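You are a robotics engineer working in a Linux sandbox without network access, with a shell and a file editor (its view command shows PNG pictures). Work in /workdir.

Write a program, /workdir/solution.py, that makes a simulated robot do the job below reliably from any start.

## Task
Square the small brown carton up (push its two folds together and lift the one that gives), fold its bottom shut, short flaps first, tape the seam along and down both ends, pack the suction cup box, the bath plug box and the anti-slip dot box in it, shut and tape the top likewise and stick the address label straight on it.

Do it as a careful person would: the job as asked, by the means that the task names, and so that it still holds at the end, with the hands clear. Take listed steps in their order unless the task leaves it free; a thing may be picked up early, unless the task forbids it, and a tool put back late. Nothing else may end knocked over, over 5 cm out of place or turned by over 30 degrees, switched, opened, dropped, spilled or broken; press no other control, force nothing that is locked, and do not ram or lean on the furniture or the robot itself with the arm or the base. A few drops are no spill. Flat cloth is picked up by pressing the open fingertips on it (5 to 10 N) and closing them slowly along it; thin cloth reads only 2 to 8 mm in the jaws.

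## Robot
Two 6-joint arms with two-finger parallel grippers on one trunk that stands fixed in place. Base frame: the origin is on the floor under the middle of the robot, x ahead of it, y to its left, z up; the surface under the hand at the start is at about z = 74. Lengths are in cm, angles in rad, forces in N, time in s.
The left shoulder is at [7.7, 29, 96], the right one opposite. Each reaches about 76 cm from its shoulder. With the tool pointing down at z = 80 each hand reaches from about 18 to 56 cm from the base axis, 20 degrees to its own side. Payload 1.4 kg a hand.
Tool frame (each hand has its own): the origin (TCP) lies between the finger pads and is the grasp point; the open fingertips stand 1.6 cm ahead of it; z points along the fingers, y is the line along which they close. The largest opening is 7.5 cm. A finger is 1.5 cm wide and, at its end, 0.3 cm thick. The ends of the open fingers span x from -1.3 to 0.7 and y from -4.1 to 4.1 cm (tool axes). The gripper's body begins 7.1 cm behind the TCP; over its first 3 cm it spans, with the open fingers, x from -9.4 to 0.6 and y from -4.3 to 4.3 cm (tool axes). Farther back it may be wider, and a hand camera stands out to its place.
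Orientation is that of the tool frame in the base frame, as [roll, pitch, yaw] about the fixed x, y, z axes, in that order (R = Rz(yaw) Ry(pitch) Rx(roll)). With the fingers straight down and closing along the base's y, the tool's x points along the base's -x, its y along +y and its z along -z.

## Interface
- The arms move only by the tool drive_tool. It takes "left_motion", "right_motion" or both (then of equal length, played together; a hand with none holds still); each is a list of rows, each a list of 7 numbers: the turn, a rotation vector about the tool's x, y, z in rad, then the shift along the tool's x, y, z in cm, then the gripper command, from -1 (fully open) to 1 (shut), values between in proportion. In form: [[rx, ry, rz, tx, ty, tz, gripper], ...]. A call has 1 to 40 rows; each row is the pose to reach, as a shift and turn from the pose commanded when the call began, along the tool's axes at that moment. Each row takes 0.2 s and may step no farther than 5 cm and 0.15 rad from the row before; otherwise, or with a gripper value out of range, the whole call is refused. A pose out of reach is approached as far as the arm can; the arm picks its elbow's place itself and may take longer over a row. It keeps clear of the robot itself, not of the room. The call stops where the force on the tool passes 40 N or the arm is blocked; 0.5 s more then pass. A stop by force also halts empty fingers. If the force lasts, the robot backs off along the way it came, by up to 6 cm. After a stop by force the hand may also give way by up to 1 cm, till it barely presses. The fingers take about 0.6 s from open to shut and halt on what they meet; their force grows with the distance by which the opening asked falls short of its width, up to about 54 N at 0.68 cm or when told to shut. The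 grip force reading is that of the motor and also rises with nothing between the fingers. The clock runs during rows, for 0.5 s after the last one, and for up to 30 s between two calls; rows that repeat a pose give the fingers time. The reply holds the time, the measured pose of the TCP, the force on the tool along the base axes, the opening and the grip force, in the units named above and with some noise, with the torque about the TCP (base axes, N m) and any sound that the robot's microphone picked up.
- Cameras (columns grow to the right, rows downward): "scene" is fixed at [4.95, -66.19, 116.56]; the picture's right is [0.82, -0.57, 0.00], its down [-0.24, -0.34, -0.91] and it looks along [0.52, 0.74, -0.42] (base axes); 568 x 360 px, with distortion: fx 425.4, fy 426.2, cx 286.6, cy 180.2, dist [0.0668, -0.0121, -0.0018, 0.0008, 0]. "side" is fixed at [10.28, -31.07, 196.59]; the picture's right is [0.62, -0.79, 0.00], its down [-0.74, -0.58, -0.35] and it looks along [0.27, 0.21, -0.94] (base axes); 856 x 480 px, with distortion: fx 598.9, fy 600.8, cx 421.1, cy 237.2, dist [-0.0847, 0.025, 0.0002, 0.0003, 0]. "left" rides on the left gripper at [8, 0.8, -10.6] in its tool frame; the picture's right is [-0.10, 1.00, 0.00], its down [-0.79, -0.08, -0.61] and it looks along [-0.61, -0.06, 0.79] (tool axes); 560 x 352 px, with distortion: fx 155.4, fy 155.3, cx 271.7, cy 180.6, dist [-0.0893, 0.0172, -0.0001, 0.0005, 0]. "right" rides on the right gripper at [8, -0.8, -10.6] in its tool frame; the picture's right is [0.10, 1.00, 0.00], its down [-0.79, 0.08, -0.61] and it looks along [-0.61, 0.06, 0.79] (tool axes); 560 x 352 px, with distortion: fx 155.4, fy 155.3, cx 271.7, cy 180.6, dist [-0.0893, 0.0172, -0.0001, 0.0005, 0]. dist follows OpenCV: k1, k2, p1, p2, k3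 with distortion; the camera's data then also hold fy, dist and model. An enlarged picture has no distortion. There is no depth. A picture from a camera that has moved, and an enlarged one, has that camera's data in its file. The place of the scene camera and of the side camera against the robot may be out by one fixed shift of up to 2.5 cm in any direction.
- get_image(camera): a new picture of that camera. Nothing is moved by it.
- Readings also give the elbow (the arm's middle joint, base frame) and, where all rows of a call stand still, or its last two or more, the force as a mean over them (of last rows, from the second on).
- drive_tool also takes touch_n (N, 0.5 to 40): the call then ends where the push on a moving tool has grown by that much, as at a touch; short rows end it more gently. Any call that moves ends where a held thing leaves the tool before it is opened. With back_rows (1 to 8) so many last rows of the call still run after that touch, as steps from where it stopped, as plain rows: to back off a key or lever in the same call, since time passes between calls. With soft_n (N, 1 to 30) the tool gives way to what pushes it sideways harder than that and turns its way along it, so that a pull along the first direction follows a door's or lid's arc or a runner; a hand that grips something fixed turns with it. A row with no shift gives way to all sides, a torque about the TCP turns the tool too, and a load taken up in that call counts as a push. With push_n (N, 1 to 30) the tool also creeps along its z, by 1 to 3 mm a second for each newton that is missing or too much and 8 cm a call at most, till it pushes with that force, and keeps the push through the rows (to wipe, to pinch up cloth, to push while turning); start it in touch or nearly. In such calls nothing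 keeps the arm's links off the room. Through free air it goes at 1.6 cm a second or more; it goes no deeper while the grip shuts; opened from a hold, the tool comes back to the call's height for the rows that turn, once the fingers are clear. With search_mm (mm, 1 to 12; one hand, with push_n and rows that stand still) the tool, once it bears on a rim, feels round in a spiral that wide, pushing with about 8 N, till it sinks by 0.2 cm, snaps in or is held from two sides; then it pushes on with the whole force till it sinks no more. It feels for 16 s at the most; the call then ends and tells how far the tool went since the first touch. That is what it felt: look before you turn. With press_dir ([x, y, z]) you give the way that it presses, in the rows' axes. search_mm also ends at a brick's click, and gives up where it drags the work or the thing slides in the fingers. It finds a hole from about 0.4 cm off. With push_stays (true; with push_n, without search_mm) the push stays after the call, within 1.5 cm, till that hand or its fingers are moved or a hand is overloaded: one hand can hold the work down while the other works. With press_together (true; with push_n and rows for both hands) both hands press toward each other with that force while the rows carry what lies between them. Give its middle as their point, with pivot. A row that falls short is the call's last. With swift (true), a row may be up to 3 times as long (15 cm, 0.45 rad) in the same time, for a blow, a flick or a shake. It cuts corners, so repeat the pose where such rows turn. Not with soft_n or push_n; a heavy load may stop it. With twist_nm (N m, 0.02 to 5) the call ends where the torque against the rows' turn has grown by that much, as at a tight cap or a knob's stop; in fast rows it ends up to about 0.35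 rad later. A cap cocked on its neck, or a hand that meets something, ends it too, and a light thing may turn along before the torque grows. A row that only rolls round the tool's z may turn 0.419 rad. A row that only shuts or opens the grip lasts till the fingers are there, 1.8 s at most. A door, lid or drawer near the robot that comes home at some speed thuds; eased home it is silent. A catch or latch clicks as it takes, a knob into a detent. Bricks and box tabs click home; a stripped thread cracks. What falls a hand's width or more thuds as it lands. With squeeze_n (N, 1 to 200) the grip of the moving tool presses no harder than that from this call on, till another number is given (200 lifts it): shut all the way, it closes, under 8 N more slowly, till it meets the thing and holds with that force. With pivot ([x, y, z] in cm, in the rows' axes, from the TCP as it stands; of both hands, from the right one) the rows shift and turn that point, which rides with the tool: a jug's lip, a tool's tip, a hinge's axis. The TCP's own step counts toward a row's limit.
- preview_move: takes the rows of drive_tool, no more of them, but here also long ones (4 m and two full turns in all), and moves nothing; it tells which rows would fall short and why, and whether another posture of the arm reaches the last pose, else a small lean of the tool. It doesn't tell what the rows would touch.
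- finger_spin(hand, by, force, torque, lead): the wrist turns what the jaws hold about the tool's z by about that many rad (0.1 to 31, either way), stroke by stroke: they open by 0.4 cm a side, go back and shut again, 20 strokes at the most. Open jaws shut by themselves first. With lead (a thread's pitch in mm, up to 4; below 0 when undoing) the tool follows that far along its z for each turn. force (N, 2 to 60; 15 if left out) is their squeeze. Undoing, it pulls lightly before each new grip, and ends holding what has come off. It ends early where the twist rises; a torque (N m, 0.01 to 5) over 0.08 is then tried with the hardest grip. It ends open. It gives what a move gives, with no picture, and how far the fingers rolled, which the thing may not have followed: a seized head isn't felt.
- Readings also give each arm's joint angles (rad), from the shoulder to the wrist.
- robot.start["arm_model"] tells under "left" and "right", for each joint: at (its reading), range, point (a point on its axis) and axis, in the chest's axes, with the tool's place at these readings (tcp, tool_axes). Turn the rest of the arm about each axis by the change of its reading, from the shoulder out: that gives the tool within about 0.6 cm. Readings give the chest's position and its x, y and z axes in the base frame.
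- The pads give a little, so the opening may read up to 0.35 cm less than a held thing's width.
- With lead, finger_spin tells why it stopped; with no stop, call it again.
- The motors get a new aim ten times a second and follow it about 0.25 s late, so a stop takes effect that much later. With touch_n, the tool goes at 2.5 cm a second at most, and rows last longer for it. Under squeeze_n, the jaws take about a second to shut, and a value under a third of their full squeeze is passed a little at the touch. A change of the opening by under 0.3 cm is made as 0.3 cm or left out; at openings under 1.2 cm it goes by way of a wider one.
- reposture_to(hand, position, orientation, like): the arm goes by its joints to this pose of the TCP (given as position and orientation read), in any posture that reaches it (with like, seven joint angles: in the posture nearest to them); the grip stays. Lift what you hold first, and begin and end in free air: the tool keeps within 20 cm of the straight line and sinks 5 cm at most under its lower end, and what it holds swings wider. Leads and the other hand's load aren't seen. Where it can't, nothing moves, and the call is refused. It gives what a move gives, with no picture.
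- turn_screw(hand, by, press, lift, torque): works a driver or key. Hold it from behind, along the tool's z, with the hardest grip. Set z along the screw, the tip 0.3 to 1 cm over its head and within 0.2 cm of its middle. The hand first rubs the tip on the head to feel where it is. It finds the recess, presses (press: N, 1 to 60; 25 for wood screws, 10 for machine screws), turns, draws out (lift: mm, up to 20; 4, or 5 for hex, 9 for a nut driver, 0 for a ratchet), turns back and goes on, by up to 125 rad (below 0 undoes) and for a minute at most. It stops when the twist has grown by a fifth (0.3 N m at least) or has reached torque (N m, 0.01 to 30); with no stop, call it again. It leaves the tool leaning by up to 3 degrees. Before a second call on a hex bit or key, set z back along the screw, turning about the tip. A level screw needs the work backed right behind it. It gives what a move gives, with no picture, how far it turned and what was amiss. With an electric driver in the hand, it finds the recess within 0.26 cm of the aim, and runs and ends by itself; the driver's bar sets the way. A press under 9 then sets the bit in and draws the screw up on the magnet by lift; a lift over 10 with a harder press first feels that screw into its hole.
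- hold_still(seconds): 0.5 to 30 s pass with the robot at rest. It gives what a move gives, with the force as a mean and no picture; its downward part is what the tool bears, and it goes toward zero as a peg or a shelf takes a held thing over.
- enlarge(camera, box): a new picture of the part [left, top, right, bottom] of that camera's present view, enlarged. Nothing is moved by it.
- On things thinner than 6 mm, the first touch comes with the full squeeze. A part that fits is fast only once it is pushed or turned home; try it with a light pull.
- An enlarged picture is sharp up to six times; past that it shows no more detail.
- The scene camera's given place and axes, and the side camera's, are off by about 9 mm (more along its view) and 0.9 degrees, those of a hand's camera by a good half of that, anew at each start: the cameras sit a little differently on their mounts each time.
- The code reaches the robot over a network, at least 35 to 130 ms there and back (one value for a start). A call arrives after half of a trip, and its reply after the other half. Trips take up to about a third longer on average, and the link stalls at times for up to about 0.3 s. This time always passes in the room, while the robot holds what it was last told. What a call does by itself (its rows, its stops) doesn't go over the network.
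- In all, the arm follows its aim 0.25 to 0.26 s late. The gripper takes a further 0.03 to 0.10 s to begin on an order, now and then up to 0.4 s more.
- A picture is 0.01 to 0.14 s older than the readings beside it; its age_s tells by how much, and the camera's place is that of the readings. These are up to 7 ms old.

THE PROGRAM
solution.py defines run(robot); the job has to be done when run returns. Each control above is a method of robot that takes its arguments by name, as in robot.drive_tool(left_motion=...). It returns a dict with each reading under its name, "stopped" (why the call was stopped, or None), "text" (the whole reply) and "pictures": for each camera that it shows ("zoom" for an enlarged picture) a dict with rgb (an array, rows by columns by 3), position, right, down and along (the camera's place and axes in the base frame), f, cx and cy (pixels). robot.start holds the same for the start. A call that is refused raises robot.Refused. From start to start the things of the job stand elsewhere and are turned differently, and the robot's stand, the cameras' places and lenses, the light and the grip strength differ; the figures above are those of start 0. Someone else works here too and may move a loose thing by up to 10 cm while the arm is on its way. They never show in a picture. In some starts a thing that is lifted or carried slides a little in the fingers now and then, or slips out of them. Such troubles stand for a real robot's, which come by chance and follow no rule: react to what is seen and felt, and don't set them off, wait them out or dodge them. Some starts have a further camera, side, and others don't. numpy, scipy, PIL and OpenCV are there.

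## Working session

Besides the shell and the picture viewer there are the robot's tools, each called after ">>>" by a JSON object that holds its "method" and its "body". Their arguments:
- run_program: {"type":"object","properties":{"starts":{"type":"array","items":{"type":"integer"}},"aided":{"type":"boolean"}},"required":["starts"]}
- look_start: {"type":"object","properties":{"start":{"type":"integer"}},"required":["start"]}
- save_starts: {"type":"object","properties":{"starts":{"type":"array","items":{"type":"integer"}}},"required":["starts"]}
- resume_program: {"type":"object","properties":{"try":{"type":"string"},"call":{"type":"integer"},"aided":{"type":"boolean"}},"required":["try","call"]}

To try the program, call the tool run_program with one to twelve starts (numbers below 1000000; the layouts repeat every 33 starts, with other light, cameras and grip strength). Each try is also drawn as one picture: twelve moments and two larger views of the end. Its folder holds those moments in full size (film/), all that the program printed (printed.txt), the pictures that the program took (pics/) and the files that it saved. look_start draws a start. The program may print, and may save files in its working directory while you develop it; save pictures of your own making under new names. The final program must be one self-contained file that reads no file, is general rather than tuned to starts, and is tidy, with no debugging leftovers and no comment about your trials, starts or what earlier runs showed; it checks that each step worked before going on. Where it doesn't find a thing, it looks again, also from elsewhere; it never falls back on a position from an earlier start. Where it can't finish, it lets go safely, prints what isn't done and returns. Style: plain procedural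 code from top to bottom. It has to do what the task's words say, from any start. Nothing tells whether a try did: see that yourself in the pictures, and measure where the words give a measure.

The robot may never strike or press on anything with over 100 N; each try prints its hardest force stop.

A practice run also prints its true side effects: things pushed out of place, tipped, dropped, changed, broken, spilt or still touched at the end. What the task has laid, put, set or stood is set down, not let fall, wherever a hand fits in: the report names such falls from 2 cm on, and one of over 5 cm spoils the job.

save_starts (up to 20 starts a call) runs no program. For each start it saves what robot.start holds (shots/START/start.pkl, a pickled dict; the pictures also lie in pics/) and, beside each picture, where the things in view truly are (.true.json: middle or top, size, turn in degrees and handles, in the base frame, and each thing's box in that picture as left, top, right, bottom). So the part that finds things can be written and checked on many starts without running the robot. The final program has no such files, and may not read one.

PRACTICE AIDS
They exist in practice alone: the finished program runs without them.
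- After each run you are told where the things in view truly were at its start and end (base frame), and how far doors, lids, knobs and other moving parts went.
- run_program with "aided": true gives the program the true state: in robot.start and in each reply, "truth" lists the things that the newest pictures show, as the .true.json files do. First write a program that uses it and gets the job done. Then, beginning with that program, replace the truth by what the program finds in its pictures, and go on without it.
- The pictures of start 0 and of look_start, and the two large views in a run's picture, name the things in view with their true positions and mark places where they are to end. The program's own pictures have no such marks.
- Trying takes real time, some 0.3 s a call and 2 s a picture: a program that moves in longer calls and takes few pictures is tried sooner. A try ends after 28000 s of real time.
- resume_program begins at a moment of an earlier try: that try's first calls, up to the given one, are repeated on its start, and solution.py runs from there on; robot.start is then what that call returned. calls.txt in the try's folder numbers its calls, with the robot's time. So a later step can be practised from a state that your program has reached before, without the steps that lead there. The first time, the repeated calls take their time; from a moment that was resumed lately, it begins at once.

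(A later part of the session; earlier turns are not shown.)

View /workdir/v/a.jpg

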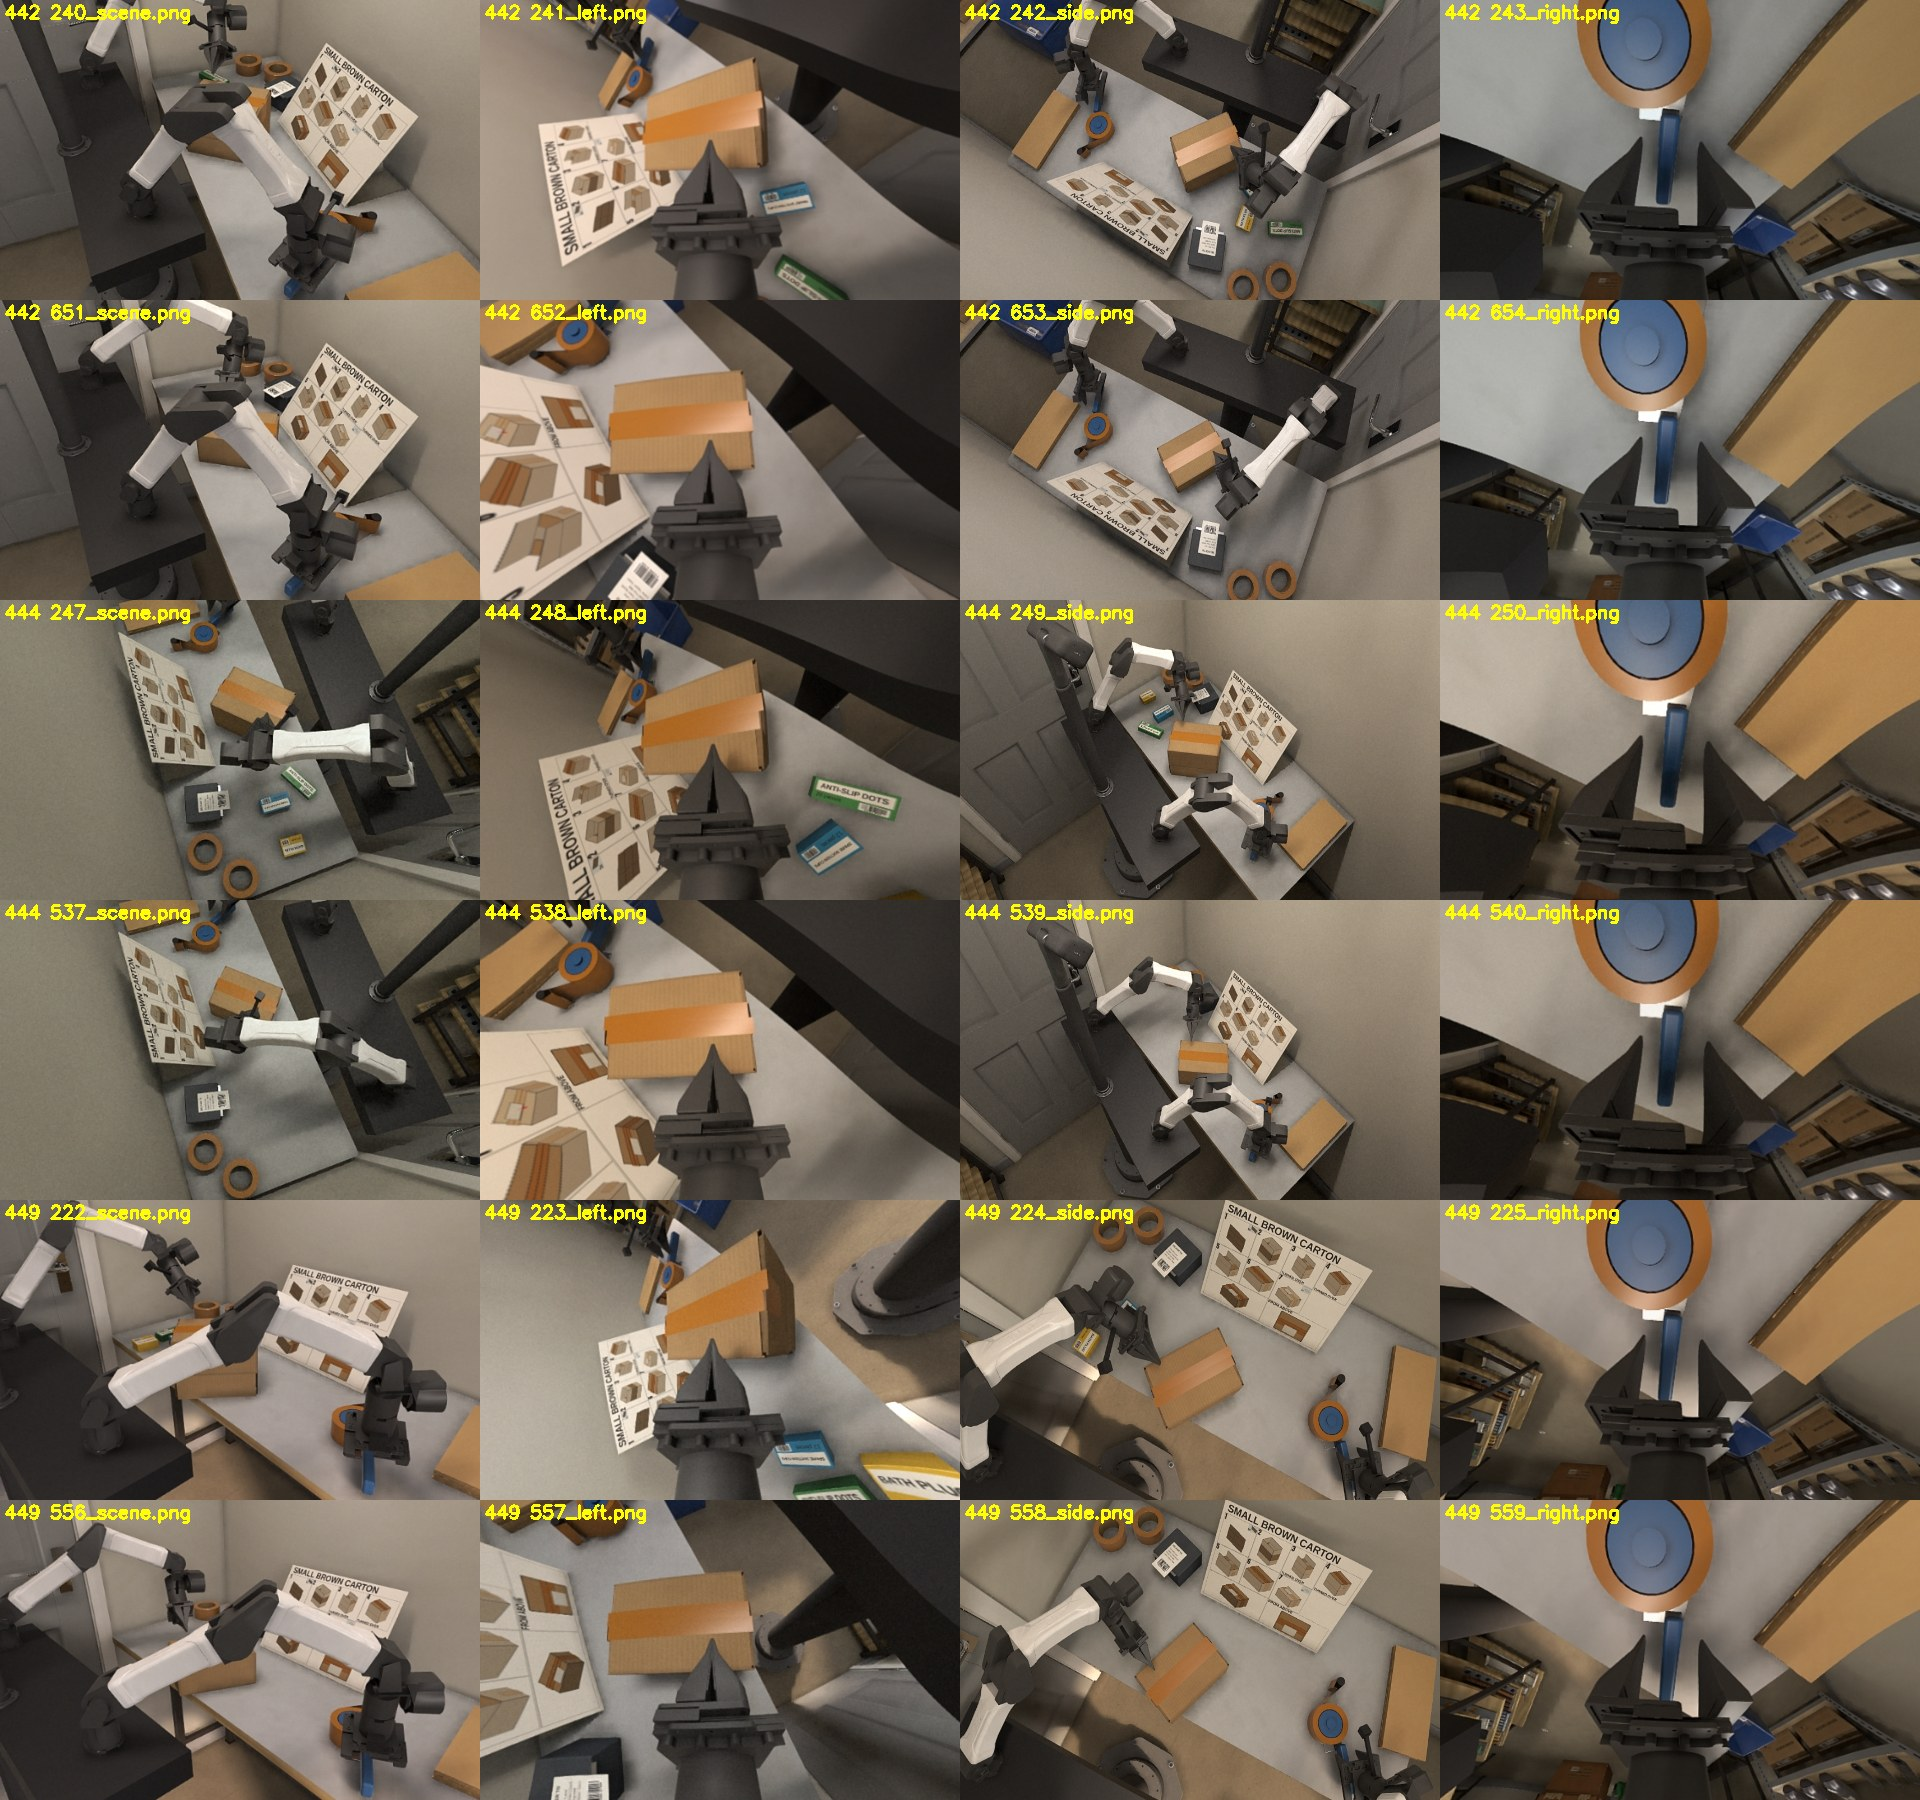

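```bash
cd /workdir && cmp solution.py old/final_111.py && echo same
```

```text
same
```

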